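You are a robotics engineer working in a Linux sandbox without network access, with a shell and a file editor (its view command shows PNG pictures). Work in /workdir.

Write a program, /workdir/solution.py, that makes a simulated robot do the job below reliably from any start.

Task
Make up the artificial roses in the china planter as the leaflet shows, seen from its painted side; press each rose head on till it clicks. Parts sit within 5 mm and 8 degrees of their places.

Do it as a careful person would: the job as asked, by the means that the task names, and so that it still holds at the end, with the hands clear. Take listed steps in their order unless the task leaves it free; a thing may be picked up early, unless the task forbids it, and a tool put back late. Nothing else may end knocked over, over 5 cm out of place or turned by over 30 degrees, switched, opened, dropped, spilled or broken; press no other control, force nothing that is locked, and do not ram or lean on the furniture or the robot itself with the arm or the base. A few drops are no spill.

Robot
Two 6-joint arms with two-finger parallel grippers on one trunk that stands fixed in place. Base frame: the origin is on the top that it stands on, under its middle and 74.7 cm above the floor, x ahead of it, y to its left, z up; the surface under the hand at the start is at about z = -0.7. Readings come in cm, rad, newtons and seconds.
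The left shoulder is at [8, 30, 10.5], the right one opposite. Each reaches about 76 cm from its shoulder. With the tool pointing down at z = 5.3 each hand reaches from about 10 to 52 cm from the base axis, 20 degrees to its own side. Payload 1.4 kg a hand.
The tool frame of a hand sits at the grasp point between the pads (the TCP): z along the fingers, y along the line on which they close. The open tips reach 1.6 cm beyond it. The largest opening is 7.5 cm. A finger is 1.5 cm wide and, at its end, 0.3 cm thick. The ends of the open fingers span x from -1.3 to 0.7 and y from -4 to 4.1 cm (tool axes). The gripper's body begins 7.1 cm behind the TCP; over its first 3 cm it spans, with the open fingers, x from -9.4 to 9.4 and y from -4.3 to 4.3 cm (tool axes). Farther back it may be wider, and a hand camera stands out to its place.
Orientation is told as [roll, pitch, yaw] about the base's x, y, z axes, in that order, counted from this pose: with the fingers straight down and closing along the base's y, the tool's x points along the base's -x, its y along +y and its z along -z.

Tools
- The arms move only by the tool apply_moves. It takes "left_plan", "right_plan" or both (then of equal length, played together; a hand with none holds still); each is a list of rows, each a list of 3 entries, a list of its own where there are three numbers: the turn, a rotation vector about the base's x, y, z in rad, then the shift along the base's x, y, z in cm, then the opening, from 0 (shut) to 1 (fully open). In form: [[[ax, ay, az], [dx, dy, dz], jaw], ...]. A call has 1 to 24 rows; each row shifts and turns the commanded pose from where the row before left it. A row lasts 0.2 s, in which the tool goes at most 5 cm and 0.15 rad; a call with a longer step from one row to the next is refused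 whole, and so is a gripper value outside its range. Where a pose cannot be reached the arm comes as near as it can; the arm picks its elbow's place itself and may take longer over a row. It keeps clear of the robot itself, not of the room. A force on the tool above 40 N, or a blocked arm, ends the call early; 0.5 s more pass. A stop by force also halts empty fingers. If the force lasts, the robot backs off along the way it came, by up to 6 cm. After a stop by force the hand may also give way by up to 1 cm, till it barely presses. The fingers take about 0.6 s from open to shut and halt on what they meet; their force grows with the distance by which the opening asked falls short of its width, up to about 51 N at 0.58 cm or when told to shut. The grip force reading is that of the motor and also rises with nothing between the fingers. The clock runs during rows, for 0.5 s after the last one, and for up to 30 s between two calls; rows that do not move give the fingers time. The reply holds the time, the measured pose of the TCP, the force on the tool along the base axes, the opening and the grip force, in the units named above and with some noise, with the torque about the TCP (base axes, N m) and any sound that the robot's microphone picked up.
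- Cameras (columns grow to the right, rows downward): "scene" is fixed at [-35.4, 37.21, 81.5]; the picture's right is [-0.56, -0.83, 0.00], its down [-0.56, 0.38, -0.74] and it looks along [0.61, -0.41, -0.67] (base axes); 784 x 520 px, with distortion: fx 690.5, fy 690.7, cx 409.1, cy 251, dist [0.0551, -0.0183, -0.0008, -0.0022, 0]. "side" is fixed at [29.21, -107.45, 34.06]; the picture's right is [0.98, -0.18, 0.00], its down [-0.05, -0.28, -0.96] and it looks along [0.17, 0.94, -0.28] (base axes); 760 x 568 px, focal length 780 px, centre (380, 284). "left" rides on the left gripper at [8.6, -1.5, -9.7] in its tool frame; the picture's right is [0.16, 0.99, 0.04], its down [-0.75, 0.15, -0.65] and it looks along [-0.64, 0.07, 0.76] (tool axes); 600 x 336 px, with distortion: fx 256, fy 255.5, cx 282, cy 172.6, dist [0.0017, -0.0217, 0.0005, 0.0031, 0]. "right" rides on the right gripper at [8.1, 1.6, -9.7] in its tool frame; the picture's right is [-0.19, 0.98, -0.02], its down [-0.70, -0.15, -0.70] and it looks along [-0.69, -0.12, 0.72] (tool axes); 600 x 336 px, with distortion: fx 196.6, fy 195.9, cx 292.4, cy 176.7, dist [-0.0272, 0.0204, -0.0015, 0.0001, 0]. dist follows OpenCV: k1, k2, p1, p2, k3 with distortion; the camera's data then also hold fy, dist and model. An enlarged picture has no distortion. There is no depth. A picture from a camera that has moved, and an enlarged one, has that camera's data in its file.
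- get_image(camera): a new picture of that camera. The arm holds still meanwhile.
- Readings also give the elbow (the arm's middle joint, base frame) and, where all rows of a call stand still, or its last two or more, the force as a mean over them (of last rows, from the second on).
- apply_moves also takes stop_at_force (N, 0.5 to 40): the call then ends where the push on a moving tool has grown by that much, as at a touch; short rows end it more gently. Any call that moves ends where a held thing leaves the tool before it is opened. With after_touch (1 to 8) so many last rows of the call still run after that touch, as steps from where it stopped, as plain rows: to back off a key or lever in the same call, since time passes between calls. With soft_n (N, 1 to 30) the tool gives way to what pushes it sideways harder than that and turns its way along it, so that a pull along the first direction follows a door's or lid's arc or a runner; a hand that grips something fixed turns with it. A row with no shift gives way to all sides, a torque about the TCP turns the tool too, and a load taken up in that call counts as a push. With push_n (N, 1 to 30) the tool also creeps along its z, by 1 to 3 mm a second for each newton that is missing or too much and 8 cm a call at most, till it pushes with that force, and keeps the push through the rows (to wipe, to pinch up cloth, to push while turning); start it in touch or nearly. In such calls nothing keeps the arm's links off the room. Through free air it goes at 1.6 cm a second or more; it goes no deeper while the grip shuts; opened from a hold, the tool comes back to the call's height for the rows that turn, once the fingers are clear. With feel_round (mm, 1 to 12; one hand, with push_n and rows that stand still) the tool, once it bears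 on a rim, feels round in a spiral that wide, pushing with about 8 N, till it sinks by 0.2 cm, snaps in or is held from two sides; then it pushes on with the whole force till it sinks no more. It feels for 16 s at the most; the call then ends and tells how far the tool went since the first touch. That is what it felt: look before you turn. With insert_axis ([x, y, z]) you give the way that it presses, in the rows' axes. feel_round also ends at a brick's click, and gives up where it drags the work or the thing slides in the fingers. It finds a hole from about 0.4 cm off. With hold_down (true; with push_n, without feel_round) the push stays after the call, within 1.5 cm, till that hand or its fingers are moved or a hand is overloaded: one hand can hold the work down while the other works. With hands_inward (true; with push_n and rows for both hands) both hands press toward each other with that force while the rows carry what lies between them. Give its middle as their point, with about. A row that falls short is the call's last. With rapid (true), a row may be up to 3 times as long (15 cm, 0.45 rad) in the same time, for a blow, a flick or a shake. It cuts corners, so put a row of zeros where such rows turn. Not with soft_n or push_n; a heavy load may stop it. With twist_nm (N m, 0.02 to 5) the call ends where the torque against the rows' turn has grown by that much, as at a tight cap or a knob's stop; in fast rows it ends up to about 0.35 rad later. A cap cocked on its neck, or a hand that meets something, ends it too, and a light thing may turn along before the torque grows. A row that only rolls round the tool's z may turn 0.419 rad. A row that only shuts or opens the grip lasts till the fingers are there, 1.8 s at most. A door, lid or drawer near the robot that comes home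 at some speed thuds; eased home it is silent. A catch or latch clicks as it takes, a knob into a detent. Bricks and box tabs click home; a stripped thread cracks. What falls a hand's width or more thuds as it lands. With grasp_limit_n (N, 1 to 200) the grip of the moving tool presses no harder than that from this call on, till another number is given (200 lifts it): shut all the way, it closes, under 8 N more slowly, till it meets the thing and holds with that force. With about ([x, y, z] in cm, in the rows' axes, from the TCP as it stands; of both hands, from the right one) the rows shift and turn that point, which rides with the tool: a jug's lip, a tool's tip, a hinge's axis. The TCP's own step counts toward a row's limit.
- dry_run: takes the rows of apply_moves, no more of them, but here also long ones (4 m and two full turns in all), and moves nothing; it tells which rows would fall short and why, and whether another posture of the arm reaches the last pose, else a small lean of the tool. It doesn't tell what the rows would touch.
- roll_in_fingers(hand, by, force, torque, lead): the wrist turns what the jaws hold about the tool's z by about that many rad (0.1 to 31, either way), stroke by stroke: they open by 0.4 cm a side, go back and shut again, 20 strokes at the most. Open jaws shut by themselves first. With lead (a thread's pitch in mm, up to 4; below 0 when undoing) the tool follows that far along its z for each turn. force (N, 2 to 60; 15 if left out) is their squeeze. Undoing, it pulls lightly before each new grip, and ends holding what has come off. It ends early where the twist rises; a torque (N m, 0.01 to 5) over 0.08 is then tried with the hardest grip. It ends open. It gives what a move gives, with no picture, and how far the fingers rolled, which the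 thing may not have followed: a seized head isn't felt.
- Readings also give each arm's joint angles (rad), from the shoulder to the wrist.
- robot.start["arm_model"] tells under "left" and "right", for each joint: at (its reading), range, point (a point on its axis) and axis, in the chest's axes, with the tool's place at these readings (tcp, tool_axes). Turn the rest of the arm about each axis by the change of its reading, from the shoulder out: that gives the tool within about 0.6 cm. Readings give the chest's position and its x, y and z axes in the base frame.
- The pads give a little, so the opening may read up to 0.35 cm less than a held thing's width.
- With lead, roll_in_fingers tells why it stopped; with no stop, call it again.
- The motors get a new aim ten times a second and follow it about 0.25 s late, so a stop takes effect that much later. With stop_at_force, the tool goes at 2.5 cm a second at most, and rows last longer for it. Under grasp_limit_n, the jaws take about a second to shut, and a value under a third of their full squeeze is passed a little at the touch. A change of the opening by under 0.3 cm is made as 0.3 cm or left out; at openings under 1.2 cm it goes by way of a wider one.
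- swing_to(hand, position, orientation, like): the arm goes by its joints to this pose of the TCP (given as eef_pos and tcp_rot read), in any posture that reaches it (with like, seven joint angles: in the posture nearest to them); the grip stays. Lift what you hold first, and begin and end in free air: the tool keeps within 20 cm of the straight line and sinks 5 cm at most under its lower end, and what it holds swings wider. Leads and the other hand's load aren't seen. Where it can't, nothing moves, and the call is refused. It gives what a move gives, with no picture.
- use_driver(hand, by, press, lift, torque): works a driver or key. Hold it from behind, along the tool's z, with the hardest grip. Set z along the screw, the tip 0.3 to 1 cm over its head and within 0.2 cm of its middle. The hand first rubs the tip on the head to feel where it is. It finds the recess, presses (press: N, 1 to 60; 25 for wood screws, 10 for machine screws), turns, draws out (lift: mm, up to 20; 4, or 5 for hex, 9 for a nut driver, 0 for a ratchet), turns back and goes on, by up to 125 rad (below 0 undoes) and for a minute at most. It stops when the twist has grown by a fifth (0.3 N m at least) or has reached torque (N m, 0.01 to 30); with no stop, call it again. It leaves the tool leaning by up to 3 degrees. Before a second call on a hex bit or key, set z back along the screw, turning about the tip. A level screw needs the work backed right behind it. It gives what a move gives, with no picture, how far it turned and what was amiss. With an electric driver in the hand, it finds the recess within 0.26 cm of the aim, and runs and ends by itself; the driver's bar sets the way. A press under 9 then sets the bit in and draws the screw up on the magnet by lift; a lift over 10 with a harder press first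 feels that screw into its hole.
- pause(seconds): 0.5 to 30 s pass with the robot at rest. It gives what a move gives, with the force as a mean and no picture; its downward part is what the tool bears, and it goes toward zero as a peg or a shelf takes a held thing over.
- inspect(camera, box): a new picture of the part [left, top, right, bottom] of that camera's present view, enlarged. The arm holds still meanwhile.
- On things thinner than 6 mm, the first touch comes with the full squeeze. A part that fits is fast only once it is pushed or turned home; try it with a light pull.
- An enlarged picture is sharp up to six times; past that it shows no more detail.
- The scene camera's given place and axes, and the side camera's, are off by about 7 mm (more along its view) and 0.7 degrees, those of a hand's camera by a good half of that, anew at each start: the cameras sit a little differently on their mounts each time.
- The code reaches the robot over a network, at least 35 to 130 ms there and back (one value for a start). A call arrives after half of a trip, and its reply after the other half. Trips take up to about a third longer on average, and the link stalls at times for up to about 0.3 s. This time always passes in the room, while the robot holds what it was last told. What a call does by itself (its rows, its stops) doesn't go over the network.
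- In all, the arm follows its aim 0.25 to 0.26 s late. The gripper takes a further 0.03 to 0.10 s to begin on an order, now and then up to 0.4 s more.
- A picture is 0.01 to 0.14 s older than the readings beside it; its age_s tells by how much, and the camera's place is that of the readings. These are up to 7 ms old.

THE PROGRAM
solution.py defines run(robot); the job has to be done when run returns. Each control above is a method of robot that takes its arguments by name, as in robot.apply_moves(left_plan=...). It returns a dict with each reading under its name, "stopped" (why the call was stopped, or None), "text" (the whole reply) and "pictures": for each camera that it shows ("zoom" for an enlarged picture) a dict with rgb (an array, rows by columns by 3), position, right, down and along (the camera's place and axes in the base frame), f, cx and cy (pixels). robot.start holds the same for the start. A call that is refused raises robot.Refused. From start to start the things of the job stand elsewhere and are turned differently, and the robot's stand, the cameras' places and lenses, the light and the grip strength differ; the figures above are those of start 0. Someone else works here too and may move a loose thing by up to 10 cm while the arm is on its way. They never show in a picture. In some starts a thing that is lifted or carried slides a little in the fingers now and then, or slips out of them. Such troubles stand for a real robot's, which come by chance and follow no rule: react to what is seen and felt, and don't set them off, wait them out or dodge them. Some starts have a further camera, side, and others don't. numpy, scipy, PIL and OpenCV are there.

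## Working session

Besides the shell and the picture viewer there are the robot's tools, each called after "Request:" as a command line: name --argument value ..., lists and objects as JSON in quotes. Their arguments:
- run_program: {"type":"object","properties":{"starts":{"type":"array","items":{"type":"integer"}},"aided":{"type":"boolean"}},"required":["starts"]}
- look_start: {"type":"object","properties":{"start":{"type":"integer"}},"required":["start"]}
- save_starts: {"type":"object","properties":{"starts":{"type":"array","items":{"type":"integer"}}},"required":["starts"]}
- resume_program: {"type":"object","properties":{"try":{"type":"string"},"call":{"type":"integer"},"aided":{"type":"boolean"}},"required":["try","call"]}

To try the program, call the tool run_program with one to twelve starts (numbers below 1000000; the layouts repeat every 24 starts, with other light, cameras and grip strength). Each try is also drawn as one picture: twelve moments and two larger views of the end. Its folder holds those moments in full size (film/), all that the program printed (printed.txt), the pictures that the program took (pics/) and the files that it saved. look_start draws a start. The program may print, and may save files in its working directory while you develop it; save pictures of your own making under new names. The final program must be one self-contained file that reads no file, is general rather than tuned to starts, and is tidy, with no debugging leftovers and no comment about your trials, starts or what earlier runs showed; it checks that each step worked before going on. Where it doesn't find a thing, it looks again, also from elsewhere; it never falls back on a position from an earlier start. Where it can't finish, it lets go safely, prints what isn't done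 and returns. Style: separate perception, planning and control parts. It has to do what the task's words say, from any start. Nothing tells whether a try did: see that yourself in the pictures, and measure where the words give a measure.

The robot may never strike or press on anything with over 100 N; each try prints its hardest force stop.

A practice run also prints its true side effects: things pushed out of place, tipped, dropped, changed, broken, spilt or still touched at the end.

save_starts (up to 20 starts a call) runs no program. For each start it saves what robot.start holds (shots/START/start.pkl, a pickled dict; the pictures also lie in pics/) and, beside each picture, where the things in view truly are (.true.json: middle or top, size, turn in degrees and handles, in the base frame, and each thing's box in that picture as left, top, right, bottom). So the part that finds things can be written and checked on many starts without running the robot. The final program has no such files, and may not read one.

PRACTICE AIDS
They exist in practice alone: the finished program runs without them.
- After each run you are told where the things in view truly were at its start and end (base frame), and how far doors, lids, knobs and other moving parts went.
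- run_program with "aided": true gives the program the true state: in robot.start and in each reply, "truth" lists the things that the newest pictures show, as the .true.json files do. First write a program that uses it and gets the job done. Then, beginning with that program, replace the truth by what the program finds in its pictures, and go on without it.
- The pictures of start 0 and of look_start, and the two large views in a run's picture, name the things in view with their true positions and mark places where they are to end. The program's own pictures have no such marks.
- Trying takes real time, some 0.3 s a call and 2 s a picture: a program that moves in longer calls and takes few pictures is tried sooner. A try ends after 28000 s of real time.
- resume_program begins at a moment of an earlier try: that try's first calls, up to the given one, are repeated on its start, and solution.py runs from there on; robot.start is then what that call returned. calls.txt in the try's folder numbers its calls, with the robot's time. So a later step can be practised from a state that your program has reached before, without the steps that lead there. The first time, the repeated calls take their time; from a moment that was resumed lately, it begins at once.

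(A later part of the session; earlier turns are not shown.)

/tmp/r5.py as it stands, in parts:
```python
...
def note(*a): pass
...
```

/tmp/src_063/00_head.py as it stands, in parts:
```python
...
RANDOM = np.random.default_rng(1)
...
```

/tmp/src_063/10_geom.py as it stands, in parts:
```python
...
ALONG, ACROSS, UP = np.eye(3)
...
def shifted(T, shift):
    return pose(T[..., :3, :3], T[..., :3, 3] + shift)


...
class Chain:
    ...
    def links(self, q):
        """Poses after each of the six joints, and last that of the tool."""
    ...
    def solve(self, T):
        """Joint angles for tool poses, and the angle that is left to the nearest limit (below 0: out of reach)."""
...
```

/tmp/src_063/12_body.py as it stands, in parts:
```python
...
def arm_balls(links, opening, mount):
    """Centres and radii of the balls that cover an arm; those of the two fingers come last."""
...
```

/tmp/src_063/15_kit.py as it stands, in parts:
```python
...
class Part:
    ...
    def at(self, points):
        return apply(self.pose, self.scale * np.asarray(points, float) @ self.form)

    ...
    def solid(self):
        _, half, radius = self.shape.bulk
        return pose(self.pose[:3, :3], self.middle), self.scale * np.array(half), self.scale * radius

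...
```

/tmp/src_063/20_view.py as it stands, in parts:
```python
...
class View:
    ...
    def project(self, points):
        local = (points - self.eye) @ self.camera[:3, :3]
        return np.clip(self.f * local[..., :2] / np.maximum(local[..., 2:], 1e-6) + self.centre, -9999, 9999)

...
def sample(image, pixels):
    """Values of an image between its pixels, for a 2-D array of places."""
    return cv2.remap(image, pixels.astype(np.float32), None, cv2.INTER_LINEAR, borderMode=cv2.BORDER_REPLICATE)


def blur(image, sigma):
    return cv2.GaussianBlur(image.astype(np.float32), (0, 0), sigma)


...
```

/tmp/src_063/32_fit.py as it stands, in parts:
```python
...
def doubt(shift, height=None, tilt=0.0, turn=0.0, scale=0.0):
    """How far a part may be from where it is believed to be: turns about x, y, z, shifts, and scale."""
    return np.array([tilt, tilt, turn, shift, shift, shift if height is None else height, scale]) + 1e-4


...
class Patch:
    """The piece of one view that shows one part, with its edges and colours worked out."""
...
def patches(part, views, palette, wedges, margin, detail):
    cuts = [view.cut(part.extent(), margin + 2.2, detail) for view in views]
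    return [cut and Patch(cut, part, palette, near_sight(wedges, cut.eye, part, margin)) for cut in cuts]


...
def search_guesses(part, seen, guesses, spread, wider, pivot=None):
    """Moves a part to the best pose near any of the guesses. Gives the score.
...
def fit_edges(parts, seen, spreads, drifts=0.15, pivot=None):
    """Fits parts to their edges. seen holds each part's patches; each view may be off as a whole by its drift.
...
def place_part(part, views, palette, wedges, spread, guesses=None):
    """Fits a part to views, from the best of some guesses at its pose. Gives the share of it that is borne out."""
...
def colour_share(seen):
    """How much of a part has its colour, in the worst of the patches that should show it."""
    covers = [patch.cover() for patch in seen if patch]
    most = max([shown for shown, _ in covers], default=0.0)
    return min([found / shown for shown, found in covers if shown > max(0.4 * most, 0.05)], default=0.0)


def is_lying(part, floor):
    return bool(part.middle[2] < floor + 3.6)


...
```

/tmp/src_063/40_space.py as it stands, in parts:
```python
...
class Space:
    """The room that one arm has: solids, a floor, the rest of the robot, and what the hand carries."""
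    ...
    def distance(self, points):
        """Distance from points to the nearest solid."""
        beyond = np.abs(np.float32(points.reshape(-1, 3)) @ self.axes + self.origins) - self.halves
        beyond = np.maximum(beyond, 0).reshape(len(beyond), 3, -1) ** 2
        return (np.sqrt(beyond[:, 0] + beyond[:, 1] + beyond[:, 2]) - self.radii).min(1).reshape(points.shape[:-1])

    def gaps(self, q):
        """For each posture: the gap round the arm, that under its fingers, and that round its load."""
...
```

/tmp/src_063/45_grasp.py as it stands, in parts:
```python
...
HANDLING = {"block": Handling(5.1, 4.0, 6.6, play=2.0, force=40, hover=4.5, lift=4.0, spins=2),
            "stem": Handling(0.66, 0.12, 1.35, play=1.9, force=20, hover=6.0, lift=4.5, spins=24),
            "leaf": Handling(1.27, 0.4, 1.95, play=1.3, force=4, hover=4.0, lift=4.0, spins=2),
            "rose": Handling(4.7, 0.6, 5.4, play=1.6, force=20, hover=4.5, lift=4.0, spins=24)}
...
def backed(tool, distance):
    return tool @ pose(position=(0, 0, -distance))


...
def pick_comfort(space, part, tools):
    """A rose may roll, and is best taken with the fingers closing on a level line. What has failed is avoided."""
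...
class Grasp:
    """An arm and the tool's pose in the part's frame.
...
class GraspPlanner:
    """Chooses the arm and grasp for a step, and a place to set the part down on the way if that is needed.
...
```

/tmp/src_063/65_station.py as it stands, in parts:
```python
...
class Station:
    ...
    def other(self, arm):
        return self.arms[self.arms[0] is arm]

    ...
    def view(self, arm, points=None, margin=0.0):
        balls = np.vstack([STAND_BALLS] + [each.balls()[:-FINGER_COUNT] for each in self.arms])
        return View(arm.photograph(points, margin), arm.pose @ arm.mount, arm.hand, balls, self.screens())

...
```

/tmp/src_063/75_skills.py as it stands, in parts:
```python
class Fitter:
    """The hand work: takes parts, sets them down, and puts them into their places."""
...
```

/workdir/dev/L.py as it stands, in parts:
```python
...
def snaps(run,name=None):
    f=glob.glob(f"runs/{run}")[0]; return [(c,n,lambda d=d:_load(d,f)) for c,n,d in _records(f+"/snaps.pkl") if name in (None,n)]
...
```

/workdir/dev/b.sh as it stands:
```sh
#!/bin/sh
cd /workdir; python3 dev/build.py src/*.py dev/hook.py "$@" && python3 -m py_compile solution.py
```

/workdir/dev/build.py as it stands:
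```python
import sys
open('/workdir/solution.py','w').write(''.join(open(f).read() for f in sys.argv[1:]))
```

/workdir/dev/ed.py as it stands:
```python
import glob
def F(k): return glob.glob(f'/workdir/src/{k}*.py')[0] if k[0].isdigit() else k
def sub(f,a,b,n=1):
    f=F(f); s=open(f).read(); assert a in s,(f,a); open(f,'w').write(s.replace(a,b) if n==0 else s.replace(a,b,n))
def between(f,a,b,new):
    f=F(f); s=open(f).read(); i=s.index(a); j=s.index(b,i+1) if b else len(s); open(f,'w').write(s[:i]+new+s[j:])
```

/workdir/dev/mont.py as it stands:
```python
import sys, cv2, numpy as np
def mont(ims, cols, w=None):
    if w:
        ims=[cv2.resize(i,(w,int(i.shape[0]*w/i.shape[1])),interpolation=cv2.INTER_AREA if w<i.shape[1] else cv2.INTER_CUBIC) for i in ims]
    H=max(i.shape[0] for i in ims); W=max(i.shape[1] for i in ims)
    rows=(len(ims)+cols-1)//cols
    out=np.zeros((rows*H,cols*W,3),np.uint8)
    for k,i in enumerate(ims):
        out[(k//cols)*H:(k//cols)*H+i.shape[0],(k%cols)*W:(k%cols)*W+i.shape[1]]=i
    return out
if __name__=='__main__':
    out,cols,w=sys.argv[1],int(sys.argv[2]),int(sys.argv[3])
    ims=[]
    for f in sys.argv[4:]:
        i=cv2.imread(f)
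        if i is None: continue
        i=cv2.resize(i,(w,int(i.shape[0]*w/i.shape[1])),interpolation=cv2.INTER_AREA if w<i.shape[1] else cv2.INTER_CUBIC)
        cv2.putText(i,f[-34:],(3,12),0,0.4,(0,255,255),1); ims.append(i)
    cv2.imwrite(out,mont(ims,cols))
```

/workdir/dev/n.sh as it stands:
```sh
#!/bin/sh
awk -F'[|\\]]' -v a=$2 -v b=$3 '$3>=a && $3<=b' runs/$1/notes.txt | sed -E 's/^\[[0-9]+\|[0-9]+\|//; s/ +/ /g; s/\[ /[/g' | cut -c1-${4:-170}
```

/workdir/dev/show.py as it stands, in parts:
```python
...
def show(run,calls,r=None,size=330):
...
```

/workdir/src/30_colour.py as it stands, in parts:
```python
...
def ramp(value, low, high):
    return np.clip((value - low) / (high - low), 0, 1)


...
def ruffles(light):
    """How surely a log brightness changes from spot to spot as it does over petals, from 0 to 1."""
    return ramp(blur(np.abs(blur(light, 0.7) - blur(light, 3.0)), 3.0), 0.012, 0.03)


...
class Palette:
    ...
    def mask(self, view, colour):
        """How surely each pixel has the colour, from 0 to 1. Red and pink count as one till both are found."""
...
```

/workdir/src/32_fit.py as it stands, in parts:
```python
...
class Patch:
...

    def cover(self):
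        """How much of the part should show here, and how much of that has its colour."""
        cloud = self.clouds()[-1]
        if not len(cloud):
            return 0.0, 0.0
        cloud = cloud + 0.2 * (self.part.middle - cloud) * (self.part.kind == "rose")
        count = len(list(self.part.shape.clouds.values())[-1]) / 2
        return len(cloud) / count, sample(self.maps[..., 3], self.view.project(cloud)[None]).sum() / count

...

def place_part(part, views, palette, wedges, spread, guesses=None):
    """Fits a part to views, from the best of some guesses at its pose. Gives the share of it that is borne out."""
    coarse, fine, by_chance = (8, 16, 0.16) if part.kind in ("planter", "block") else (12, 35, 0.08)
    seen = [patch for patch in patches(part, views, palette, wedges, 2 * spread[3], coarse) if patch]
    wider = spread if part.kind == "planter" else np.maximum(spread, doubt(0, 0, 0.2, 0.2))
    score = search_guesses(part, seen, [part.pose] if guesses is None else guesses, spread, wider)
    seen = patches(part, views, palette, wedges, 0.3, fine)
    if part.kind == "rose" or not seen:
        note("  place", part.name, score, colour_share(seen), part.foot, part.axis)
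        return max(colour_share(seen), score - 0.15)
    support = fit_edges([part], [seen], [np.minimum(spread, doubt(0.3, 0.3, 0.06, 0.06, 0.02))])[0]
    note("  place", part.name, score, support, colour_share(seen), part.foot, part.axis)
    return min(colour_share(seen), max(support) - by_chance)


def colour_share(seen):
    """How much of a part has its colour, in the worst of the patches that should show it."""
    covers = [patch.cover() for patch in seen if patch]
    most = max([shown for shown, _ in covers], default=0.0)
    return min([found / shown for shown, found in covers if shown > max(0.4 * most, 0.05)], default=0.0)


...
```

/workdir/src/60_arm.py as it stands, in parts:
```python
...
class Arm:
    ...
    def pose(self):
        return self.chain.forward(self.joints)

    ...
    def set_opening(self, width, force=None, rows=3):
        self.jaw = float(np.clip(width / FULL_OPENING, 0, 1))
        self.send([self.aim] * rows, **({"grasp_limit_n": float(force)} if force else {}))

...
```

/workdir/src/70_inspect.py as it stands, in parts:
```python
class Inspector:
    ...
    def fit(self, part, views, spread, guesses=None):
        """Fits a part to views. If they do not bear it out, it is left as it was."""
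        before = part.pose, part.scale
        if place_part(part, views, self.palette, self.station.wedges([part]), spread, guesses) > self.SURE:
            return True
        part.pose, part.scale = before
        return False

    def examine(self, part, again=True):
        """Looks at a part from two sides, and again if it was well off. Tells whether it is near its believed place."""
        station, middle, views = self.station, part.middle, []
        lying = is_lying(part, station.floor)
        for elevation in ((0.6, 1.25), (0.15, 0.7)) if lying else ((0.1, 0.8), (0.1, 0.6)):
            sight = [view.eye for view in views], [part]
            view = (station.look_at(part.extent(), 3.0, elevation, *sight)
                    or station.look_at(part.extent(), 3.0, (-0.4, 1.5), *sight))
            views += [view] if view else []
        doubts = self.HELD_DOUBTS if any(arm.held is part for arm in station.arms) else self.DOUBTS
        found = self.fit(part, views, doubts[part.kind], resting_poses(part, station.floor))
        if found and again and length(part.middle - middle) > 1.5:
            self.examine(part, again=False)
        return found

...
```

View /tmp/m.png

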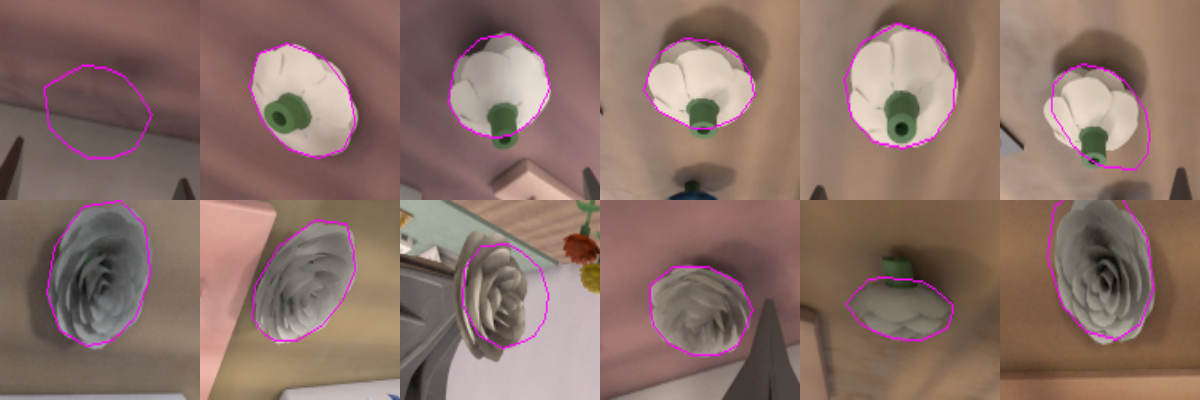

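```bash
cd /workdir && python3 - <<'E'
exec(open('dev/ed.py').read())
sub('32','''    def cover(self):
        """How much of the part should show here, and how much of that has its colour."""''','''    def coloured(self):
        return self.maps[..., 3]

    def ruffled(self):
        return ruffles(np.log(blur(self.view.rgb, 0.7).max(2) + 4))

    def cover(self, mask):
        """How much of the part should show here, and how much of that lies in the mask."""''')
sub('32',"sample(self.maps[..., 3], self.view.project(cloud)[None])","sample(mask, self.view.project(cloud)[None])")
between('32','def place_part(','    support = fit_edges([part], [seen]','''def place_part(part, views, palette, wedges, spread, guesses=None):
    """Fits a part to views, from the best of some guesses at its pose. Gives the share of it that is borne out.

    The white rose has to look ruffled as well, since walls and china have its colour.
    """
    coarse, fine, by_chance = (8, 16, 0.16) if part.kind in ("planter", "block") else (12, 35, 0.08)
    rough = [patch for patch in patches(part, views, palette, wedges, 2 * spread[3], coarse) if patch]
    wider = spread if part.kind == "planter" else np.maximum(spread, doubt(0, 0, 0.2, 0.2))
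    score = search_guesses(part, rough, [part.pose] if guesses is None else guesses, spread, wider)
    seen = patches(part, views, palette, wedges, 0.3, fine)
    if part.kind == "rose" or not seen:
        trust = ramp(colour_share(rough, Patch.ruffled), 0.3, 0.8) if part.name == "white rose" else 1.0
        note("  place", part.name, score, colour_share(seen), part.foot, part.axis, trust)
        return trust * max(colour_share(seen), score - 0.15)
''')
between('32','def colour_share(','    most = max(','''def colour_share(seen, mask=Patch.coloured):
    """How much of a part has its colour, or lies in another mask, in the worst of the patches that should show it."""
    covers = [patch.cover(mask(patch)) for patch in seen if patch]
''')
E
grep -n "\.cover(" src/*.py
cat > /tmp/r6.py <<'E'
import sys; sys.argv=['x']
__name__='x'
exec(open('/workdir/dev/show.py').read())
for run,calls in (('063_start257',(203,207,864,876,880)),('063_start258',(671,711,717,730,734)),('059_start237',(195,)),('065_start275',(266,287,857)),('060_start247',(660,)),('056_start225',(841,))):
    for c,n,get in snaps(run,'fit'):
        if c not in calls: continue
        a=list(get()); I,part=a[:2]; m0=part.middle; R=part.pose[:3,:3]
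        if any(x.held is part for x in I.station.arms) and len(a[2])>1: a[3]=I.HELD_DOUBTS['rose']
        print(run,c,I.fit(*a[1:]),(part.middle-m0)@R)
for k in (866,870,890,893,898,913,915,923,936,938,942):
    im=cv2.imread(f'runs/064_start279/pics/{k}_zoom.png')[...,::-1]; im=cv2.resize(im,None,fx=.4,fy=.4,interpolation=cv2.INTER_AREA); h,w=im.shape[:2]
    print(k,im.shape,round(float(ruffles(np.log(blur(im,.7).max(2)+4))[h//2-18:h//2+18,w//2-18:w//2+18].mean()),2),end='; ')
E
python3 /tmp/r6.py | cut -c1-400
```

```text
src/32_fit.py:252:    covers = [patch.cover(mask(patch)) for patch in seen if patch]
  place white rose 0.94 0.77 [ 16.81 -38.16   3.81] [-0.01  0.01 -1.  ] 1.0
063_start257 203 True [-2.26 -2.18 -0.08]
  place white rose 1.25 0.9 [ 16.71 -38.19   3.79] [-0.   -0.01 -1.  ] 1.0
063_start257 207 True [ 1.16  0.51 -0.97]
  place white rose 1.56 0.83 [ 16.8  -38.03   3.92] [-0.01 -0.01 -1.  ] 1.0
063_start257 864 True [-0.16 -0.08 -0.13]
  place white rose 0.61 0.76 [23.8   0.12 28.87] [ 0.45  0.89 -0.06] 1.0
063_start257 876 True [0.03 0.52 0.12]
  place white rose 0.81 0.8 [23.38  0.06 28.96] [ 0.44  0.89 -0.07] 1.0
063_start257 880 True [-0.25 -0.37 -0.4 ]
  place white rose 0.4 0.52 [27.76  3.65 -0.11] [-0.02  0.    1.  ] 0.71
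063_start258 671 False [0. 0. 0.]
  place white rose 1.52 0.8 [22.45 11.01  3.33] [ 0.02 -0.01 -1.  ] 0.81
063_start258 711 True [-0.01  0.15  0.74]
  place white rose 1.64 1.0 [22.4  10.97  3.34] [ 0.02 -0.   -1.  ] 0.9
063_start258 717 True [-0.06  0.03 -0.01]
  place white rose 0.68 0.89 [20.31 -1.66 34.48] [-0.16  0.98 -0.09] 1.0
063_start258 730 True [ 0.03  0.14 -0.11]
  place white rose 0.71 0.65 [20.18 -1.39 34.51] [-0.13  0.99 -0.11] 1.0
063_start258 734 True [-0.   -0.05  0.33]
  place white rose 1.0 0.38 [ 43.55 -29.52   0.25] [0.56 0.41 0.72] 1.0
059_start237 195 True [-0.06  0.26  0.55]
  place red rose 1.27 0.97 [ 34.38 -30.39   0.79] [ 0.01 -0.06  1.  ] 1.0
065_start275 266 True [-0.22 -0.26  0.49]
  place red rose 1.18 1.0 [ 34.41 -30.49   0.86] [0.05 0.01 1.  ] 1.0
065_start275 287 True [-0.13 -0.24  0.57]
  place red rose 1.24 0.97 [ 34.6  -30.42   0.68] [0.02 0.02 1.  ] 1.0
065_start275 857 True [-0.14 -0.19  0.2 ]
  place pink rose 0.98 0.96 [28.09 -3.58 24.01] [0.47 0.84 0.28] 1.0
060_start247 660 True [-0.24  0.36 -0.01]
  place red rose 1.08 0.94 [43.35  1.12 26.36] [-0.42  0.85  0.32] 1.0
056_start225 841 True [-0.08 -0.21  0.06]
866 (133, 240, 3) 1.0; 870 (133, 240, 3) 0.99; 890 (133, 240, 3) 0.16; 893 (133, 240, 3) 0.0; 898 (133, 240, 3) 0.02; 913 (133, 240, 3) 0.55; 915 (133, 240, 3) 0.89; 923 (133, 240, 3) 0.0; 936 (133, 240, 3) 0.0; 938 (133, 240, 3) 0.69; 942 (133, 240, 3) 0.0; 
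```

```bash
cd /workdir && python3 - <<'E'
exec(open('dev/L.py').read())
print([(c,n) for c,n,g in snaps('063_start258') if 660<c<760 and n in('fetch','take_step')])
E
dev/n.sh 063_start258 705 790 130 | grep -v "joint\|press\|enter"
```

```text
[(666, 'take_step'), (666, 'fetch'), (711, 'fetch')]
706] white rose [0.28, 0.02, 0.02] [0.76]
706] white rose [0.28, 0.02, 0.01] [0.68]
706] white rose [0.26, 0.02, 0.02] [0.61]
711] place white rose 1.52 0.8 [22.45 11.01 3.33] [0.02 -0. -1. ]
711] take white rose -5.47 right tilt 2.69 [-0.2 0.34 -0.49] [22.45 11.01 3.33] [20.36 -1.93 35.2 ]
717] place white rose 1.64 1.0 [22.4 10.96 3.34] [0.02 -0. -1. ]
717] confirm [0.05 0.03 -0.04]
723] grip [0.2 0.41 0.15] 0.95 [-0.9 -0.6 3.7] 27.9
730] place white rose 0.69 0.89 [20.24 -1.72 34.49] [-0.14 0.99 -0.11]
730] take white rose -0.51 left tilt 0.6 [-0.14 0.24 2.72] [20.24 -1.72 34.49] None
734] place white rose 0.71 0.65 [20.18 -1.39 34.51] [-0.14 0.98 -0.11]
734] confirm [-0.22 -0.03 -0.25]
742] grip [-0.05 0.11 0.09] 3.6 [0.4 -0.3 -0.2] 16.7
745] carry -0.83 [-0.78 0.44 1.13 0.98 0.09 0.13]
759] straight [-0.03 -0. -0. ] 0.62 [0.9 -2.1 0.7]
761] !! apply_moves None snap
765] back [-0.03 0.16 0. ]
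768] straight [0.03 -0.05 0.05] 1.1 [1.5 -1.5 0.5]
773] place white rose 1.13 0.97 [39.32 -4.04 15.87] [0.05 -0.03 1. ]
773] check white rose offset 0.1 high -0.05 twist 0.0 True
773] take red rose -1.02 left tilt 0.6 [-0.14 0.24 2.72] [27.29 -10.24 -0.36] None
778] place red rose 1.24 0.99 [27.38 -10.19 -0.43] [0. 0.07 1. ]
778] confirm [0.03 0.1 0.05]
783] grip [-0.01 0.05 -0.18] 3.94 [0.3 -0.4 0.7] 16.2
785] carry -0.5 [-0.57 0.12 1.56 0.88 0.21 0.3 ]
```

```bash
cd /workdir && cat > /tmp/fault.py <<'E'

RESUME = ("063_start258", 711, 99)
_take, _count = Fitter.take, [0]
def _faulty(self, part, grasp, look=True):
    giver = self.station.other(grasp.arm)
    if giver.held is part:
        _count[0] += 1
        if _count[0] == 1:
            note("FAULT short reach")
            return _take(self, part, Grasp(grasp.merit, grasp.arm, shifted(grasp.tool, 1.7 * UP)), look)
        if _count[0] == 2:
            note("FAULT lost in the air")
            giver.set_opening(6.5)
    return _take(self, part, grasp, look)
Fitter.take = _faulty
E
dev/b.sh /tmp/fault.py && echo built
```

```text
built
```

Request:
resume_program --try "063_start258" --call 711

```text
start 258: the program ran to its end; ended at 1480 s after 170 calls; force stops 0; side effects: none; picture: runs/067_start258/film.png
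truly, at the start (base frame, cm): china planter middle [38.9, 1.3, 2.3], turned 97.0 degrees; stem block middle [14.9, -5.1, 2.5], turned 90.0 degrees; short flower stem middle [39.4, 34.3, 6.1], turned -85.0 degrees; medium flower stem middle [40.6, 21.0, 7.9], turned -85.0 degrees; leaf pair middle [45.6, 30.5, 0.2], turned 172.0 degrees; long flower stem middle [38.8, 38.8, 9.7], turned -85.0 degrees; leaf pair middle [21.9, 38.1, 0.2], turned -167.0 degrees; medium flower stem middle [39.8, 29.9, 7.9], turned -85.0 degrees; leaf pair middle [17.2, 19.9, 0.2], turned 49.0 degrees; short flower stem middle [40.2, 25.4, 6.1], turned -85.0 degrees; yellow rose head middle [52.0, -13.2, 1.1], turned -85.0 degrees; white rose head middle [27.8, 3.8, 1.1], turned -17.0 degrees; blue rose head middle [52.0, -46.2, 1.1], turned -144.0 degrees; red rose head middle [27.3, -9.9, 1.1], turned -64.0 degrees; pink rose head middle [16.8, -45.5, 1.1], turned 11.0 degrees; rose planter leaflet middle [64.8, 1.7, 11.8], turned -88.0 degrees
truly, at the end (base frame, cm): china planter middle [38.9, 1.3, 2.3], turned 97.0 degrees; stem block middle [38.8, 1.3, 3.6], turned 97.0 degrees; short flower stem middle [40.1, -9.2, 6.5], turned -99.0 degrees; medium flower stem middle [39.4, -4.0, 8.4], turned -99.0 degrees; leaf pair middle [38.6, 1.5, 15.1], turned 98.0 degrees; long flower stem middle [38.7, 1.4, 10.2], turned -126.0 degrees; leaf pair middle [38.3, 6.6, 11.5], turned 97.0 degrees; medium flower stem middle [38.3, 6.6, 8.4], turned -143.0 degrees; leaf pair middle [39.3, -4.0, 11.5], turned -8.0 degrees; short flower stem middle [37.7, 11.9, 6.5], turned -99.0 degrees; yellow rose head middle [40.1, -9.2, 13.6], turned -61.0 degrees; white rose head middle [53.6,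 -1.0, 1.0], turned -88.0 degrees; blue rose head middle [52.0, -46.2, 1.1], turned -144.0 degrees; red rose head middle [27.3, -9.9, 1.1], turned -64.0 degrees; pink rose head middle [37.9, 12.1, 13.6], turned -173.0 degrees
gave up no hand can get at the white rose
Not done: the white rose is not in its place
Not done: the red rose is not in its place
Not done: the blue rose is not in its place
```

```bash
cd /workdir && dev/n.sh 067_start258 0 200 150 | grep -v "\] white rose \[" | uniq | head -50; sed -n 240,429p src/45_grasp.py
```

```text
0] take white rose -5.81 left tilt 2.84 [-0.23 -0.13 -0.54] [22.45 11.01 3.33] [27.04 -4.2 28.54]
3] place white rose 1.58 0.88 [22.34 11.08 3.44] [0.02 -0. -1. ] 0.95
3] confirm [0.09 0.02 -0.15]
9] grip [0.05 -0.06 0.14] 0.94 [0.4 0. 0. ] 30.5
16] place white rose 0.74 0.84 [27.04 -4.38 27.93] [0.3 -0.9 -0.33] 1.0
16] FAULT short reach
16] take white rose -0.47 right tilt 0.6 [0.14 0.24 4.42] [27.04 -4.38 27.93] None
20] place white rose 1.06 1.0 [27.1 -4.34 27.86] [0.31 -0.89 -0.33] 1.0
20] confirm [-0.09 0.06 0.06]
26] grip [0.11 0.02 -0.01] 3.7 [-0.2 -0.4 0. ] 16.4
29] carry -0.59 [0.64 0.22 1.36 0.98 -0.15 -0.22]
35] joint 1 [0.84 0.9 0.84 0.77] [0.93, 0.55] rel [-0.35 -0.57 2.77] tilt [0.02 -0. ] [-0.01 -0.01] twist 0.0 slip [0.07 0.05 -0.15] cross 1.0
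36] !! apply_moves stopped in row 4 (right hand): the held thing left the tool; the commanded pose is now the measured one None
38] TROUBLE the white rose slipped out of the fingers
47] place white rose 0.62 0.93 [39.85 -4.03 15.76] [-0.02 -0. 1. ] 0.76
47] take white rose -1.05 left tilt 0.6 [0.24 0.14 2.72] [39.85 -4.03 15.76] None
51] place white rose 0.31 0.16 [40.52 -4.24 15.96] [-0.02 -0. 1. ] 1.0
51] TROUBLE the white rose is not where it was
57] place white rose 0.57 0.76 [39.5 -4.45 15.53] [-0.05 0.02 1. ] 0.8
61] place planter 1.87 [0.83 0.9 ] 0.87 [38.65 1.28 0.01] [-0. 0. 1.]
61] take white rose -1.09 left tilt 0.6 [0.24 0.14 2.72] [39.5 -4.45 15.53] None
64] place white rose 0.31 0.18 [40.21 -3.93 15.66] [-0.05 0.03 1. ] 1.0
64] TROUBLE the white rose is not where it was
70] place white rose 0.59 0.74 [39.14 -4.43 15.79] [-0. 0. 1.] 1.0
70] take white rose -0.95 right tilt 0.6 [-0.24 0.14 2.72] [39.14 -4.43 15.79] None
74] place white rose 0.36 0.54 [40.54 -4.2 15.9 ] [-0. 0. 1.] 1.0
74] TROUBLE the white rose is not where it was
80] place white rose 0.51 0.48 [39.98 -5.52 15.32] [-0.01 0.02 1. ] 1.0
84] place white rose 0.47 0.36 [40.63 -4.49 16.92] [0.01 0.01 1. ] 0.68
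108] place white rose 1.08 0.93 [52.29 -0.47 0.32] [0.63 -0.37 0.68] 0.96
112] place planter 1.7 [0.77 0.85] 0.93 [38.9 1.24 -0.39] [-0. 0. 1.]
112] TROUBLE no hand can get at the white rose
118] place white rose 1.19 0.94 [52.26 -0.39 0.27] [0.64 -0.36 0.68] 0.96
118] TROUBLE no hand can get at the white rose
124] place white rose 1.3 1.0 [52.33 -0.47 0.34] [0.62 -0.37 0.69] 1.0
128] place planter 1.81 [0.72 0.94] 0.85 [38.85 1.3 -0.14] [0. -0. 1.]
128] TROUBLE no hand can get at the white rose
135] place white rose 1.37 1.0 [52.29 -0.41 0.4 ] [0.61 -0.4 0.68] 1.0
135] TROUBLE no hand can get at the white rose
141] place white rose 1.05 0.96 [52.35 -0.41 0.37] [0.61 -0.39 0.69] 1.0
145] place planter 1.7 [0.74 0.86] 0.83 [38.75 1.14 -0.06] [-0. 0. 1.]
145] TROUBLE no hand can get at the white rose
151] place white rose 1.14 0.88 [52.31 -0.31 0.37] [0.62 -0.41 0.67] 1.0
151] TROUBLE no hand can get at the white rose
157] place white rose 1.23 0.99 [52.3 -0.44 0.32] [0.62 -0.36 0.7 ] 1.0
161] place planter 2.0 [0.6 0.85] 0.92 [38.75 1.3 -0.19] [0. 0. 1.]
161] TROUBLE no hand can get at the white rose
167] place white rose 1.09 0.98 [52.37 -0.91 0.28] [0.6 -0.31 0.74] 1.0
167] TROUBLE no hand can get at the white rose
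170] END 176 MB
        merit -= 8 * np.maximum(pressed - space.chain.high[3], 0)
    return merit


class Grasp:
    """An arm and the tool's pose in the part's frame.

    With a spot, the part is only to be moved there; a taker is the grasp that takes it over at that spot.
    """

    def __init__(self, merit=-np.inf, arm=None, tool=None, spot=None, taker=None):
        self.merit, self.arm, self.tool, self.spot, self.taker = merit, arm, tool, spot, taker


class GraspPlanner:
    """Chooses the arm and grasp for a step, and a place to set the part down on the way if that is needed.

    coming are parts that will stand in the planter by the time that the step is taken.
    """

    def __init__(self, station, step, coming=()):
        self.station, self.step, self.part, self.coming = station, step, step.part, coming
        self.spins, without = HANDLING[step.part.kind].spins, [step.part, step.base] if step.engaged else [step.part]
        self.grips, self.merit, self.proper = grasp_styles(step.part)
        self.now, self.then = ({arm: station.space(arm, opening_for(step.part), without, True, extra)
                                for arm in station.arms} for extra in ((), coming))
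        for space in (*self.now.values(), *self.then.values()):
            space.floor = min(station.floor, self.part.at(self.part.shape.corners)[:, 2].min() + 0.1)

    def placing(self, arm, grips):
        """The merit of each grip for putting the part in its place."""
        step, routes = self.step, self.step.routes()
        if self.coming:
            routes = step.preview().pose @ inverse(step.seat) @ routes
        space = self.station.space(arm, opening_for(self.part, RELEASE), [self.part, step.base], True,
                                   [part for part in self.coming if length((part.foot - routes[0, -1, :3, 3])[:2]) > 1])
        return place_comfort(space, self.part, routes, grips[:, None, None]).max(1)

    def onward(self):
        """For each arm, the merit of each style of grasp for assembling the part."""
        merits = {arm: np.where(self.proper, self.merit, -np.inf) for arm in self.station.arms}
        for arm, merit in merits.items():
            merit[self.proper] += self.placing(arm, self.grips[self.proper])
        return merits

    def reach(self, arm, places, count):
        """For each place of the part, the best of the count best styles there: total merit and tool pose."""
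        styles = np.argsort(-self.onward[arm])[:count]
        grasps = (self.spins @ self.grips[styles, None]).reshape(-1, 4, 4)
        totals = pick_comfort(self.then[arm], self.part, places[:, None] @ grasps)
        totals += np.repeat(self.onward[arm][styles], len(self.spins))
        return totals.max(1), grasps[totals.argmax(1)]

    def every_grasp(self):
        """All ways to get hold of the part, also those by its foot."""
        return (self.spins @ np.vstack([self.grips, passing_styles(self.part)[0]])[:, None]).reshape(-1, 4, 4)

    def direct(self):
        """The best grasp for taking the part straight to its seat."""
        plans = [(*self.reach(arm, self.part.pose[None], 99), arm) for arm in self.station.arms]
        merit, tool, arm = max(plans, key=lambda plan: plan[0][0])
        return Grasp(merit[0], arm, tool[0])

    def free_spots(self, rest, count):
        """Poses in which the part, turned by rest, could be left on the table, with a merit for spots known as bare."""
        station, part = self.station, self.part
        points = np.vstack([RANDOM.uniform([12, -45, 0], [55, 45, 0], (count, 3)), *station.bare_spots * 8])
        spots = pose(rot_z(RANDOM.uniform(-math.pi, math.pi, len(points))), points * [1, 1, 0] + station.floor * UP)
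        lowest = np.r_[rest[:2, 2] * part.shape.bulk[0],
                       (part.shape.corners @ rest[2]).min() - 0.5 * (part.kind == "stem")]
        spots, balls = spots @ pose(rest, -part.scale * lowest), part.balls()
        centres = apply(spots, balls[:, :3])
        to_robot = np.min([length(centres - ball[:3]) - ball[3] for ball in STAND_BALLS], axis=0)
        gap = (np.minimum(self.then[station.arms[0]].distance(centres), to_robot - 2.0) - balls[:, 3]).min(1)
        free = (gap > 2.0) & within(station.table, points, 8.0)
        return spots[free], 0.5 * (np.arange(len(points)) >= count)[free] - 0.5

    def parking(self, arm, tool):
        """The best spot for leaving the part with that grip on it: flat if the hand can, else at a slant."""
        flats = (np.array(FLAT_POSES[self.part.kind])[:, None] @ self.spins[:, :3, :3]).reshape(-1, 3, 3)
        flat = flats[(flats @ tool[:3, 2])[:, 2].argmin()]
        best = -np.inf, None
        for slant in (0.0, 0.3, 0.6, 0.9):
            spots, merit = self.free_spots(rot_exp(slant * rot_log(rot_between(flat @ tool[:3, 2], -UP))) @ flat, 400)
            merit += pick_comfort(self.then[arm], self.part, spots @ tool) - 10 * slant
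            if merit.max() >= best[0]:
                best = merit.max(), spots[merit.argmax()]
        return best[1]

    def detour(self):
        """The best grasp for moving the part to a spot from which it can be taken to its seat."""
        spots, worth = self.free_spots(FLAT_POSES[self.part.kind][0], 260)
        worth += np.max([self.reach(arm, spots, max(24 // len(self.spins), 2))[0] for arm in self.now], axis=0)
        order, best = np.argsort(-worth)[:60], Grasp()
        for arm, space in self.now.items():
            grasps = self.spins @ self.grips[:, None]
            picks = pick_comfort(space, self.part, self.part.pose @ grasps) + 0.5 * self.merit[:, None]
            for style in np.argsort(-picks.max(1))[:5]:
                downs = pick_comfort(space, self.part, spots[order, None] @ grasps[style]).max(1)
                totals = worth[order] + picks[style].max() + 0.5 * downs - 0.4
                if totals.max() > best.merit:
                    best = Grasp(totals.max(), arm, grasps[style, picks[style].argmax()], spots[order[totals.argmax()]])
        return best

    def handover(self, giver):
        """The best grasp for holding the part out to the other hand, which can then turn it upright."""
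        part, taker = self.part, self.station.other(giver)
        gives, takes = passing_styles(part)
        gives = (self.spins @ gives[:, None]).reshape(-1, 4, 4)
        picks = pick_comfort(self.now[giver], part, part.pose @ gives)
        give, spins = gives[picks.argmax()], self.spins[::max(len(self.spins) // 6, 1)]
        onward = np.repeat(np.maximum(self.placing(taker, takes), -5.0), len(spins))
        takes = (spins @ takes[:, None]).reshape(-1, 4, 4)
        spots = pose(Rotation.random(3000, RANDOM).as_matrix(), RANDOM.uniform([20, -15, 22], [45, 15, 36], (3000, 3)))
        offers = picks.max() + pick_comfort(self.now[giver], part, spots @ give)
        offers[self.now[giver].distance(spots[:, :3, 3]) < 2 * part.shape.bulk[0] + 7] -= 5
        order = np.argsort(-offers)[:400]
        totals = offers[order, None] + pick_comfort(self.now[taker], part, spots[order, None] @ takes) + onward
        best = Grasp()
        for k in np.argsort(-totals.max(1))[:60]:
            spot, style = spots[order[k]], totals[k].argmax()
            giver.reserved = [giver.chain.solve(spot @ give)[0]]
            space = self.station.space(taker, opening_for(part), [part], True)
            merit = offers[order[k]] + onward[style] + pick_comfort(space, part, (spot @ takes[style])[None])[0]
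            if merit > best.merit:
                best = Grasp(merit, giver, give, spot, Grasp(onward[style], taker, takes[style]))
        giver.reserved = []
        return best

    def rescue(self, arm):
        """The best grasp for just getting the part away from where it lies, even if that brushes other loose parts."""
        station, part, grasps = self.station, self.part, self.every_grasp
        loose = [other for other in station.parts[2:] if is_lying(other, station.floor)]
        clear, brushing = (pick_comfort(space, part, part.pose @ grasps)
                           for space in (self.now[arm], station.space(arm, opening_for(part), [part, *loose], True)))
        picks = np.maximum(clear, brushing + CRAMPED)
        return Grasp(CRAMPED + picks.max(), arm, grasps[picks.argmax()], self.parking(arm, grasps[picks.argmax()]))

    def clearing(self):
        """A grasp for moving the part away now, if the coming parts would shut it in; else None."""
        later = max(pick_comfort(space, self.part, self.part.pose @ self.every_grasp).max()
                    for space in self.then.values())
        if later < -1.8 and (grasp := self.detour()).merit > CRAMPED:
            return grasp
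        if later < CRAMPED:
            grasp = max(map(self.rescue, self.station.arms), key=lambda grasp: grasp.merit)
            return grasp if grasp.merit > 2 * CRAMPED else None
        return None

    def turning(self, angle):
        """The best grasp for turning the part about its axis where it is."""
        grasps = (self.spins @ self.grips[:, None]).reshape(-1, 4, 4)
        tools = self.part.pose @ pose(rot_z(np.linspace(0, angle, 4)))[:, None] @ grasps
        merits = {arm: pick_comfort(space, self.part, tools).min(0) for arm, space in self.now.items()}
        arm = max(merits, key=lambda arm: merits[arm].max())
        return Grasp(merits[arm].max(), arm, grasps[merits[arm].argmax()])

    def righting(self):
        """The best grasp for tipping a block that has fallen on its side, so that it drops upright."""
        block, best, side = self.part, Grasp(), np.sign(self.part.pose[2, 1])
        lying = pose(rot_x(-side * math.pi / 2), block.scale * np.r_[0, side * (BLOCK[1] / 2 - BLOCK[2]), BLOCK[2] / 2])
        grasps = lying @ (self.spins @ self.grips[:, None]).reshape(-1, 4, 4)
        spots, worth = self.free_spots(rot_x(side * TIPPING), 1200)
        uprights = pose(rot_z(bearing(spots[:, :3, 0])), spots[:, :3, 3] * [1, 1, 0] + self.station.floor * UP)
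        worth += np.max([self.reach(arm, uprights, 12)[0] for arm in self.now], axis=0)
        for arm, space in self.now.items():
            totals = pick_comfort(space, block, block.pose @ grasps) + np.repeat(self.merit, len(self.spins))
            totals = totals + pick_comfort(space, block, spots[:, None] @ grasps) + worth[:, None]
            if totals.max(initial=-np.inf) > best.merit:
                spot, grasp = np.unravel_index(totals.argmax(), totals.shape)
                best = Grasp(totals.max(), arm, grasps[grasp], spots[spot])
        return best

    def choose(self):
        """The best way to go on. Moving the part first can only help as far as picking it up is what is hard."""
        if self.part.kind == "block" and self.part.axis[2] < 0.7:
            return self.righting()
        grasps, kind = [self.direct()], self.part.kind
        placing = max(merit.max() for merit in self.onward.values())
        if not self.step.engaged:
            if grasps[0].merit < min(placing - 1.2, -2.3) and kind != "stem":
                grasps.append(self.detour())
            if all(grasp.merit < placing + CRAMPED for grasp in grasps) and kind != "block":
                ways = [self.handover, self.rescue] if is_lying(self.part, self.station.floor) else [self.handover]
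                for grasp in [way(arm) for way in ways for arm in self.station.arms]:
                    grasp.merit += placing
                    grasps.append(grasp)
        return max(grasps, key=lambda grasp: grasp.merit)
```

```bash
cd /workdir && sed -n 205,241p src/45_grasp.py; sed -n 1,95p src/40_space.py; python3 - <<'E'
import glob,re
R=[]
for f in sorted(glob.glob('/workdir/runs/05[4-9]*/notes.txt')+glob.glob('/workdir/runs/06[0-5]*/notes.txt')):
    for c,s,h,foot in re.findall(r'\|(\d+)\]   place white rose ([\d.-]+) ([\d.]+) \[([^\]]*)\]',open(f).read()):
        if max(float(h),float(s)-.15)>.5: R.append((float(s),float(h),f.split('/')[3][-3:],c,round(float(foot.split()[2]))))
R.sort(); print(len(R),R[:16])
E
```

```text
        q, room = q[kept], room[kept]
        gap, under, _ = np.hstack([space.gaps(batch.reshape(-1, 6)) for batch in np.array_split(q, 1 + len(q) // 200)])
        gap = np.minimum(gap, 5 * (under + 0.35)).reshape(len(q), -1).min(1)
        strain = 0.05 / np.maximum(room, 0.01) + 0.6 / np.maximum(gap + 0.2, 0.1)
        strain -= 100 * np.minimum(room, 0) + 40 * np.minimum(gap + 0.1, 0)
        strain += 0.15 * (q[:, -1, 4:] ** 2).sum(1) + 3 * np.maximum(np.abs(q[..., 4]).max(1) - 0.9, 0)
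        strain += 1.5 * np.maximum(1.15 - q[:, -1, 2], 0)
        merit[kept] = np.where(gap > -0.5, CRAMPED * ((gap < 0.1) | (room < 0.035)) - strain, -np.inf)
    return merit


def pick_comfort(space, part, tools):
    """A rose may roll, and is best taken with the fingers closing on a level line. What has failed is avoided."""
    handling = HANDLING[part.kind]
    run = [backed(tools, share * handling.hover) for share in (1, 0.5)] + [shifted(tools, handling.lift * UP), tools]
    merit = comfort(space, np.stack(run, -3)) - 4 * np.abs(tools[..., 2, 1]) * (part.kind == "rose")
    for failure in space.failures:
        near = length((tools - failure)[..., :3, 3]) < 1.5
        merit -= 2.0 * (near & (np.abs(tools[..., :3, 1] @ failure[:3, 1]) > 0.95))
    return merit


def place_comfort(space, part, routes, grips):
    """The hand's camera should see where the part goes in, and a rose's route has to leave the wrist room to press."""
    tools = routes @ grips
    away = [backed(tools[..., -1:, :, :], share * HANDLING[part.kind].hover) for share in (0.4, 0.8)]
    merit = comfort(space, np.concatenate([*away, tools], -3))
    sight = np.linspace(routes[:, 1, :3, 3], (tools[..., 1, :, :] @ space.mount)[..., :3, 3], 14)[2:]
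    merit -= 1.5 * np.clip(1.2 - space.distance(sight).min(0), 0, 1.2)
    merit -= routes[0, 0, 2, 3] - routes[:, 0, 2, 3]
    if part.kind == "rose":
        q = space.chain.solve(tools[..., -1, :, :])[0]
        links = space.chain.links(q)
        lever = np.cross(links[3][..., :3, 1], links[-1][..., :3, 3] - links[3][..., :3, 3])[..., 2]
        pressed = q[..., 3] - lever * HARDEST_PRESS / 100 / JOINT_STIFFNESS[3]
        merit -= 8 * np.maximum(pressed - space.chain.high[3], 0)
    return merit


# =============================================================================================
# Planning
# =============================================================================================

FINGER_COUNT = 2 * len(FINGER_BALLS)
LINK_COUNT = len(UPPER_ARM_BALLS) + len(FOREARM_BALLS)
JOINT_LEVER = np.array([45.0, 40.0, 35.0, 25.0, 20.0, 14.0])     # cm that the hand travels for a rad
TRAVEL_MARGIN = 2.5


class Space:
    """The room that one arm has: solids, a floor, the rest of the robot, and what the hand carries."""

    def __init__(self, arm, solids, floor, others, opening, load=None):
        self.chain, self.mount, self.failures = arm.chain, arm.mount, arm.failures
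        self.floor, self.others = floor, others
        self.opening, self.load = opening, np.zeros((0, 4)) if load is None else load
        frames = inverse(np.array([place for place, _, _ in solids]))
        self.axes = np.float32(frames[:, :3, :3].transpose(2, 1, 0).reshape(3, -1))
        self.origins = np.float32(frames[:, :3, 3].T.ravel())
        self.halves = np.float32([half for _, half, _ in solids]).T.ravel()
        self.radii = np.float32([radius for _, _, radius in solids])

    def distance(self, points):
        """Distance from points to the nearest solid."""
        beyond = np.abs(np.float32(points.reshape(-1, 3)) @ self.axes + self.origins) - self.halves
        beyond = np.maximum(beyond, 0).reshape(len(beyond), 3, -1) ** 2
        return (np.sqrt(beyond[:, 0] + beyond[:, 1] + beyond[:, 2]) - self.radii).min(1).reshape(points.shape[:-1])

    def gaps(self, q):
        """For each posture: the gap round the arm, that under its fingers, and that round its load."""
        links = self.chain.links(q)
        centres, radii = arm_balls(links, self.opening, self.mount)
        gap, height = self.distance(centres) - radii, centres[..., 2] - radii - self.floor
        height[:, :len(UPPER_ARM_BALLS)] = gap[:, :2] = np.inf
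        gap = np.minimum(gap, self.robot_gap(centres, radii, LINK_COUNT))
        arm = np.minimum(gap.min(1), height[:, :-FINGER_COUNT].min(1) - BOARD_HEIGHT)
        load = np.full(len(q), np.inf)
        if len(self.load):
            points, radii = apply(links[-1], self.load[:, :3]), self.load[:, 3]
            both = np.concatenate([centres[:, :LINK_COUNT], points], 1)
            own = self.robot_gap(both, np.r_[np.zeros(LINK_COUNT), radii], LINK_COUNT)[:, LINK_COUNT:]
            above = points[..., 2] - self.floor - BOARD_HEIGHT
            load = np.minimum(np.minimum(self.distance(points), above) - radii, own).min(1)
        return arm, height[:, -FINGER_COUNT:].min(1), load

    def robot_gap(self, centres, radii, first):
        """Gap to the mast and the other arm and, from ball number first on, to this arm's foot and upper arm."""
        out, up = length(centres[..., :2]), centres[..., 2]
        gap = np.min([np.hypot(np.maximum(out - radius, 0), np.maximum(up - top, 0)) for radius, top in MAST], axis=0)
        if len(self.others):
            apart = cdist(centres.reshape(-1, 3), self.others[:, :3]) - self.others[:, 3] - 1.0
            gap = np.minimum(gap, apart.min(1).reshape(gap.shape))
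        hand = centres[:, first:]
        foot = length(np.maximum(np.abs(hand - self.chain.foot * [1, 1, 0]) - [2.2, 9.0, 3.5], 0)) - 3.0
        shoulder, bone = centres[:, :1], centres[:, len(UPPER_ARM_BALLS) - 1, None] - centres[:, :1]
        along = np.clip(((hand - shoulder) * bone).sum(-1, keepdims=True) / UPPER_ARM ** 2, 0, 1)
        gap[:, first:] = np.minimum(gap[:, first:], np.minimum(foot, length(hand - shoulder - along * bone) - 4.6))
        return gap - radii

    def clearance(self, q):
        arm, under, load = self.gaps(np.atleast_2d(q))
        return np.min([arm, under - BOARD_HEIGHT, load], axis=0)


def travel(a, b):
    return length((a - b) * JOINT_LEVER)


def plan_path(space, start, goal):
    """Joint waypoints from start to goal that keep clear, by less than the usual margin if need be, or None."""
    paths = (search_path(space, start, goal, share * TRAVEL_MARGIN) for share in (1, 1, 1, 0.8, 0.8, 0.6, 0.6))
    return next(filter(None, paths), None)


def search_path(space, start, goal, margin):
    """Looks for a path through random postures. The margin that it keeps tapers off at tight ends."""
    ends = np.array([start, goal])
    tools, tight = space.chain.forward(ends), np.minimum(space.clearance(ends), margin)

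    def fits(q):
        away = np.stack([travel(q, start), travel(q, goal)], 1)
        needed = np.minimum((tight - 0.25 + 0.13 * np.maximum(away - 2, 0)).min(1), margin)
        return (space.clearance(q) >= needed) & (space.chain.is_usual(q, -0.05) | (away.min(1) < 10))

    def passes(a, b):
        q = np.linspace(a, b, 3 + int(travel(a, b) / 1.5))
        return fits(q[2::5]).all() and fits(q).all()

    if passes(start, goal):
        return [goal]
    nodes, verdicts = ends, {}
    for count in (12, 40, 120):
266 [(0.4, 0.51, '258', '671', 0), (0.47, 0.84, '198', '1311', 2), (0.61, 0.89, '201', '838', 1), (0.62, 0.71, '198', '1169', 3), (0.63, 0.63, '198', '1001', 2), (0.63, 0.93, '201', '833', 1), (0.64, 0.67, '257', '203', 3), (0.64, 0.76, '257', '876', 29), (0.65, 0.89, '207', '1005', 3), (0.67, 0.51, '198', '1004', 2), (0.67, 0.82, '198', '1050', 3), (0.69, 0.89, '258', '730', 34), (0.7, 0.89, '201', '818', 0), (0.71, 0.65, '258', '734', 35), (0.73, 0.83, '198', '1306', 2), (0.74, 0.51, '198', '995', 2)]
```

```bash
cd /workdir && python3 - <<'E'
exec(open('dev/ed.py').read())
sub('70',"""        lying = is_lying(part, station.floor)
        for elevation in ((0.6, 1.25), (0.15, 0.7)) if lying else ((0.1, 0.8), (0.1, 0.6)):""",
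"""        from_above = is_lying(part, station.floor) or part.kind == "rose"
        for elevation in ((0.6, 1.25), (0.15, 0.7)) if from_above else ((0.1, 0.8), (0.1, 0.6)):""")
E
sed -n 196,206p src/45_grasp.py
cat > /tmp/g1.py <<'E'
exec(open('/workdir/dev/L.py').read())
c,n,get=[s for s in snaps('067_start258','fetch') if s[0]==128][0]
job,step=get(); st=job.station; P=GraspPlanner(st,step); part=step.part
for k,v in st.fixtures.items(): print(k,v[0][:3,3],v[1],v[0][:3,2])
for arm in st.arms:
    tools=part.pose@P.every_grasp
    h=HANDLING['rose']; run=np.stack([backed(tools,s*h.hover) for s in (1,.5)]+[shifted(tools,h.lift*UP),tools],-3)
    q,room=arm.chain.solve(run); ok=room.min(1)>0
    sp=P.now[arm]; g,u,_=sp.gaps(q[ok].reshape(-1,6)); g=g.reshape(-1,4).min(1); u=u.reshape(-1,4).min(1)
    print(arm.hand,ok.sum(),len(ok))
    for k in np.argsort(-g)[:4]:
        qq=q[ok][k]; cen,rad=arm_balls(arm.chain.links(qq),sp.opening,sp.mount)
        names=list(st.fixtures)+[p.name for p in st.parts if p is not part]; sol=list(st.fixtures.values())+[p.solid() for p in st.parts if p is not part]
        d=sorted((round(float((Space(arm,[s],0,[],6).distance(cen)-rad).min()),1),nm) for s,nm in zip(sol,names))[:3]
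        print('  ',round(g[k],2),round(u[k],2),tools[ok][k][:3,2],d)
    # free search: any orientation with level closing line round the petals' middle
    R=Rotation.random(60000,RANDOM).as_matrix(); R=R[(R[:,2,2]<-.1)&(abs(R[:,2,1])<.5)]
    mid=part.at(2.15*UP); tools=pose(R,mid-.5*R[:,:,2])
    m=pick_comfort(sp,part,tools); k=np.argsort(-m)[:5]; print('free',np.isfinite(m).sum(),m[k],R[k,:,2].tolist()[0],R[k,:,1]@part.axis)
E
python3 /tmp/g1.py
```

```text
            + [Step(take(colours[k] + " rose"), stems[k], planter, HOLES[k]) for k in (0, 4, 1, 3, 2)])


def comfort(space, tools):
    """How well an arm gets through runs of tool poses: below CRAMPED barely, minus infinity not at all."""
    q, room = space.chain.solve(tools)
    room = room.min(-1)
    merit, kept = np.full(room.shape, -np.inf), room > -0.035
    if kept.any():
        q, room = q[kept], room[kept]
        gap, under, _ = np.hstack([space.gaps(batch.reshape(-1, 6)) for batch in np.array_split(q, 1 + len(q) // 200)])
leaflet [70.4   1.82  8.11] (np.float64(19.678511453021592), np.float64(14.049646620921592), 9) [ 0.87  0.04 -0.5 ]
wall [95.51  4.26 -0.  ] (20, 200, 200) [0. 0. 1.]
rack [39.64 29.72  1.79] [11.55  1.93  2.04] [0. 0. 1.]
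left 22 1128
   -1.47 0.03 [ 0.33 -0.7  -0.63] [(-1.5, 'leaflet'), (-1.4, 'planter'), (-0.8, 'block')]
   -1.5 0.55 [ 0.38 -0.43 -0.82] [(-1.5, 'leaf'), (-1.5, 'planter'), (-1.3, 'block')]
   -2.0 0.17 [ 0.62  0.02 -0.79] [(-2.0, 'block'), (-2.0, 'planter'), (-1.2, 'long stem')]
   -2.0 0.77 [ 0.52 -0.22 -0.83] [(-2.0, 'block'), (-2.0, 'planter'), (-1.5, 'leaf')]
free 0 [-inf -inf -inf -inf -inf] [0.9263690492384998, -0.1790674872728934, -0.3313234365612107] [0.11 0.51 0.42 0.31 0.48]
right 35 1128
   -1.25 0.16 [ 0.46  0.09 -0.88] [(-1.2, 'block'), (-0.9, 'leaf'), (-0.9, 'long stem')]
   -1.4 0.77 [ 0.52 -0.22 -0.83] [(-1.4, 'block'), (-1.1, 'leaf'), (-0.9, 'planter')]
   -1.97 -0.35 [ 0.32  0.37 -0.87] [(-2.0, 'leaf'), (-1.2, 'leaflet'), (-0.9, 'medium stem')]
   -2.0 -1.01 [ 0.45  0.72 -0.54] [(-2.0, 'block'), (-2.0, 'leaflet'), (-2.0, 'planter')]
free 0 [-inf -inf -inf -inf -inf] [-0.7556124363340091, -0.5029109603020997, -0.41967893926834504] [ 0.79 -0.78 -0.44  0.51  0.49]
```

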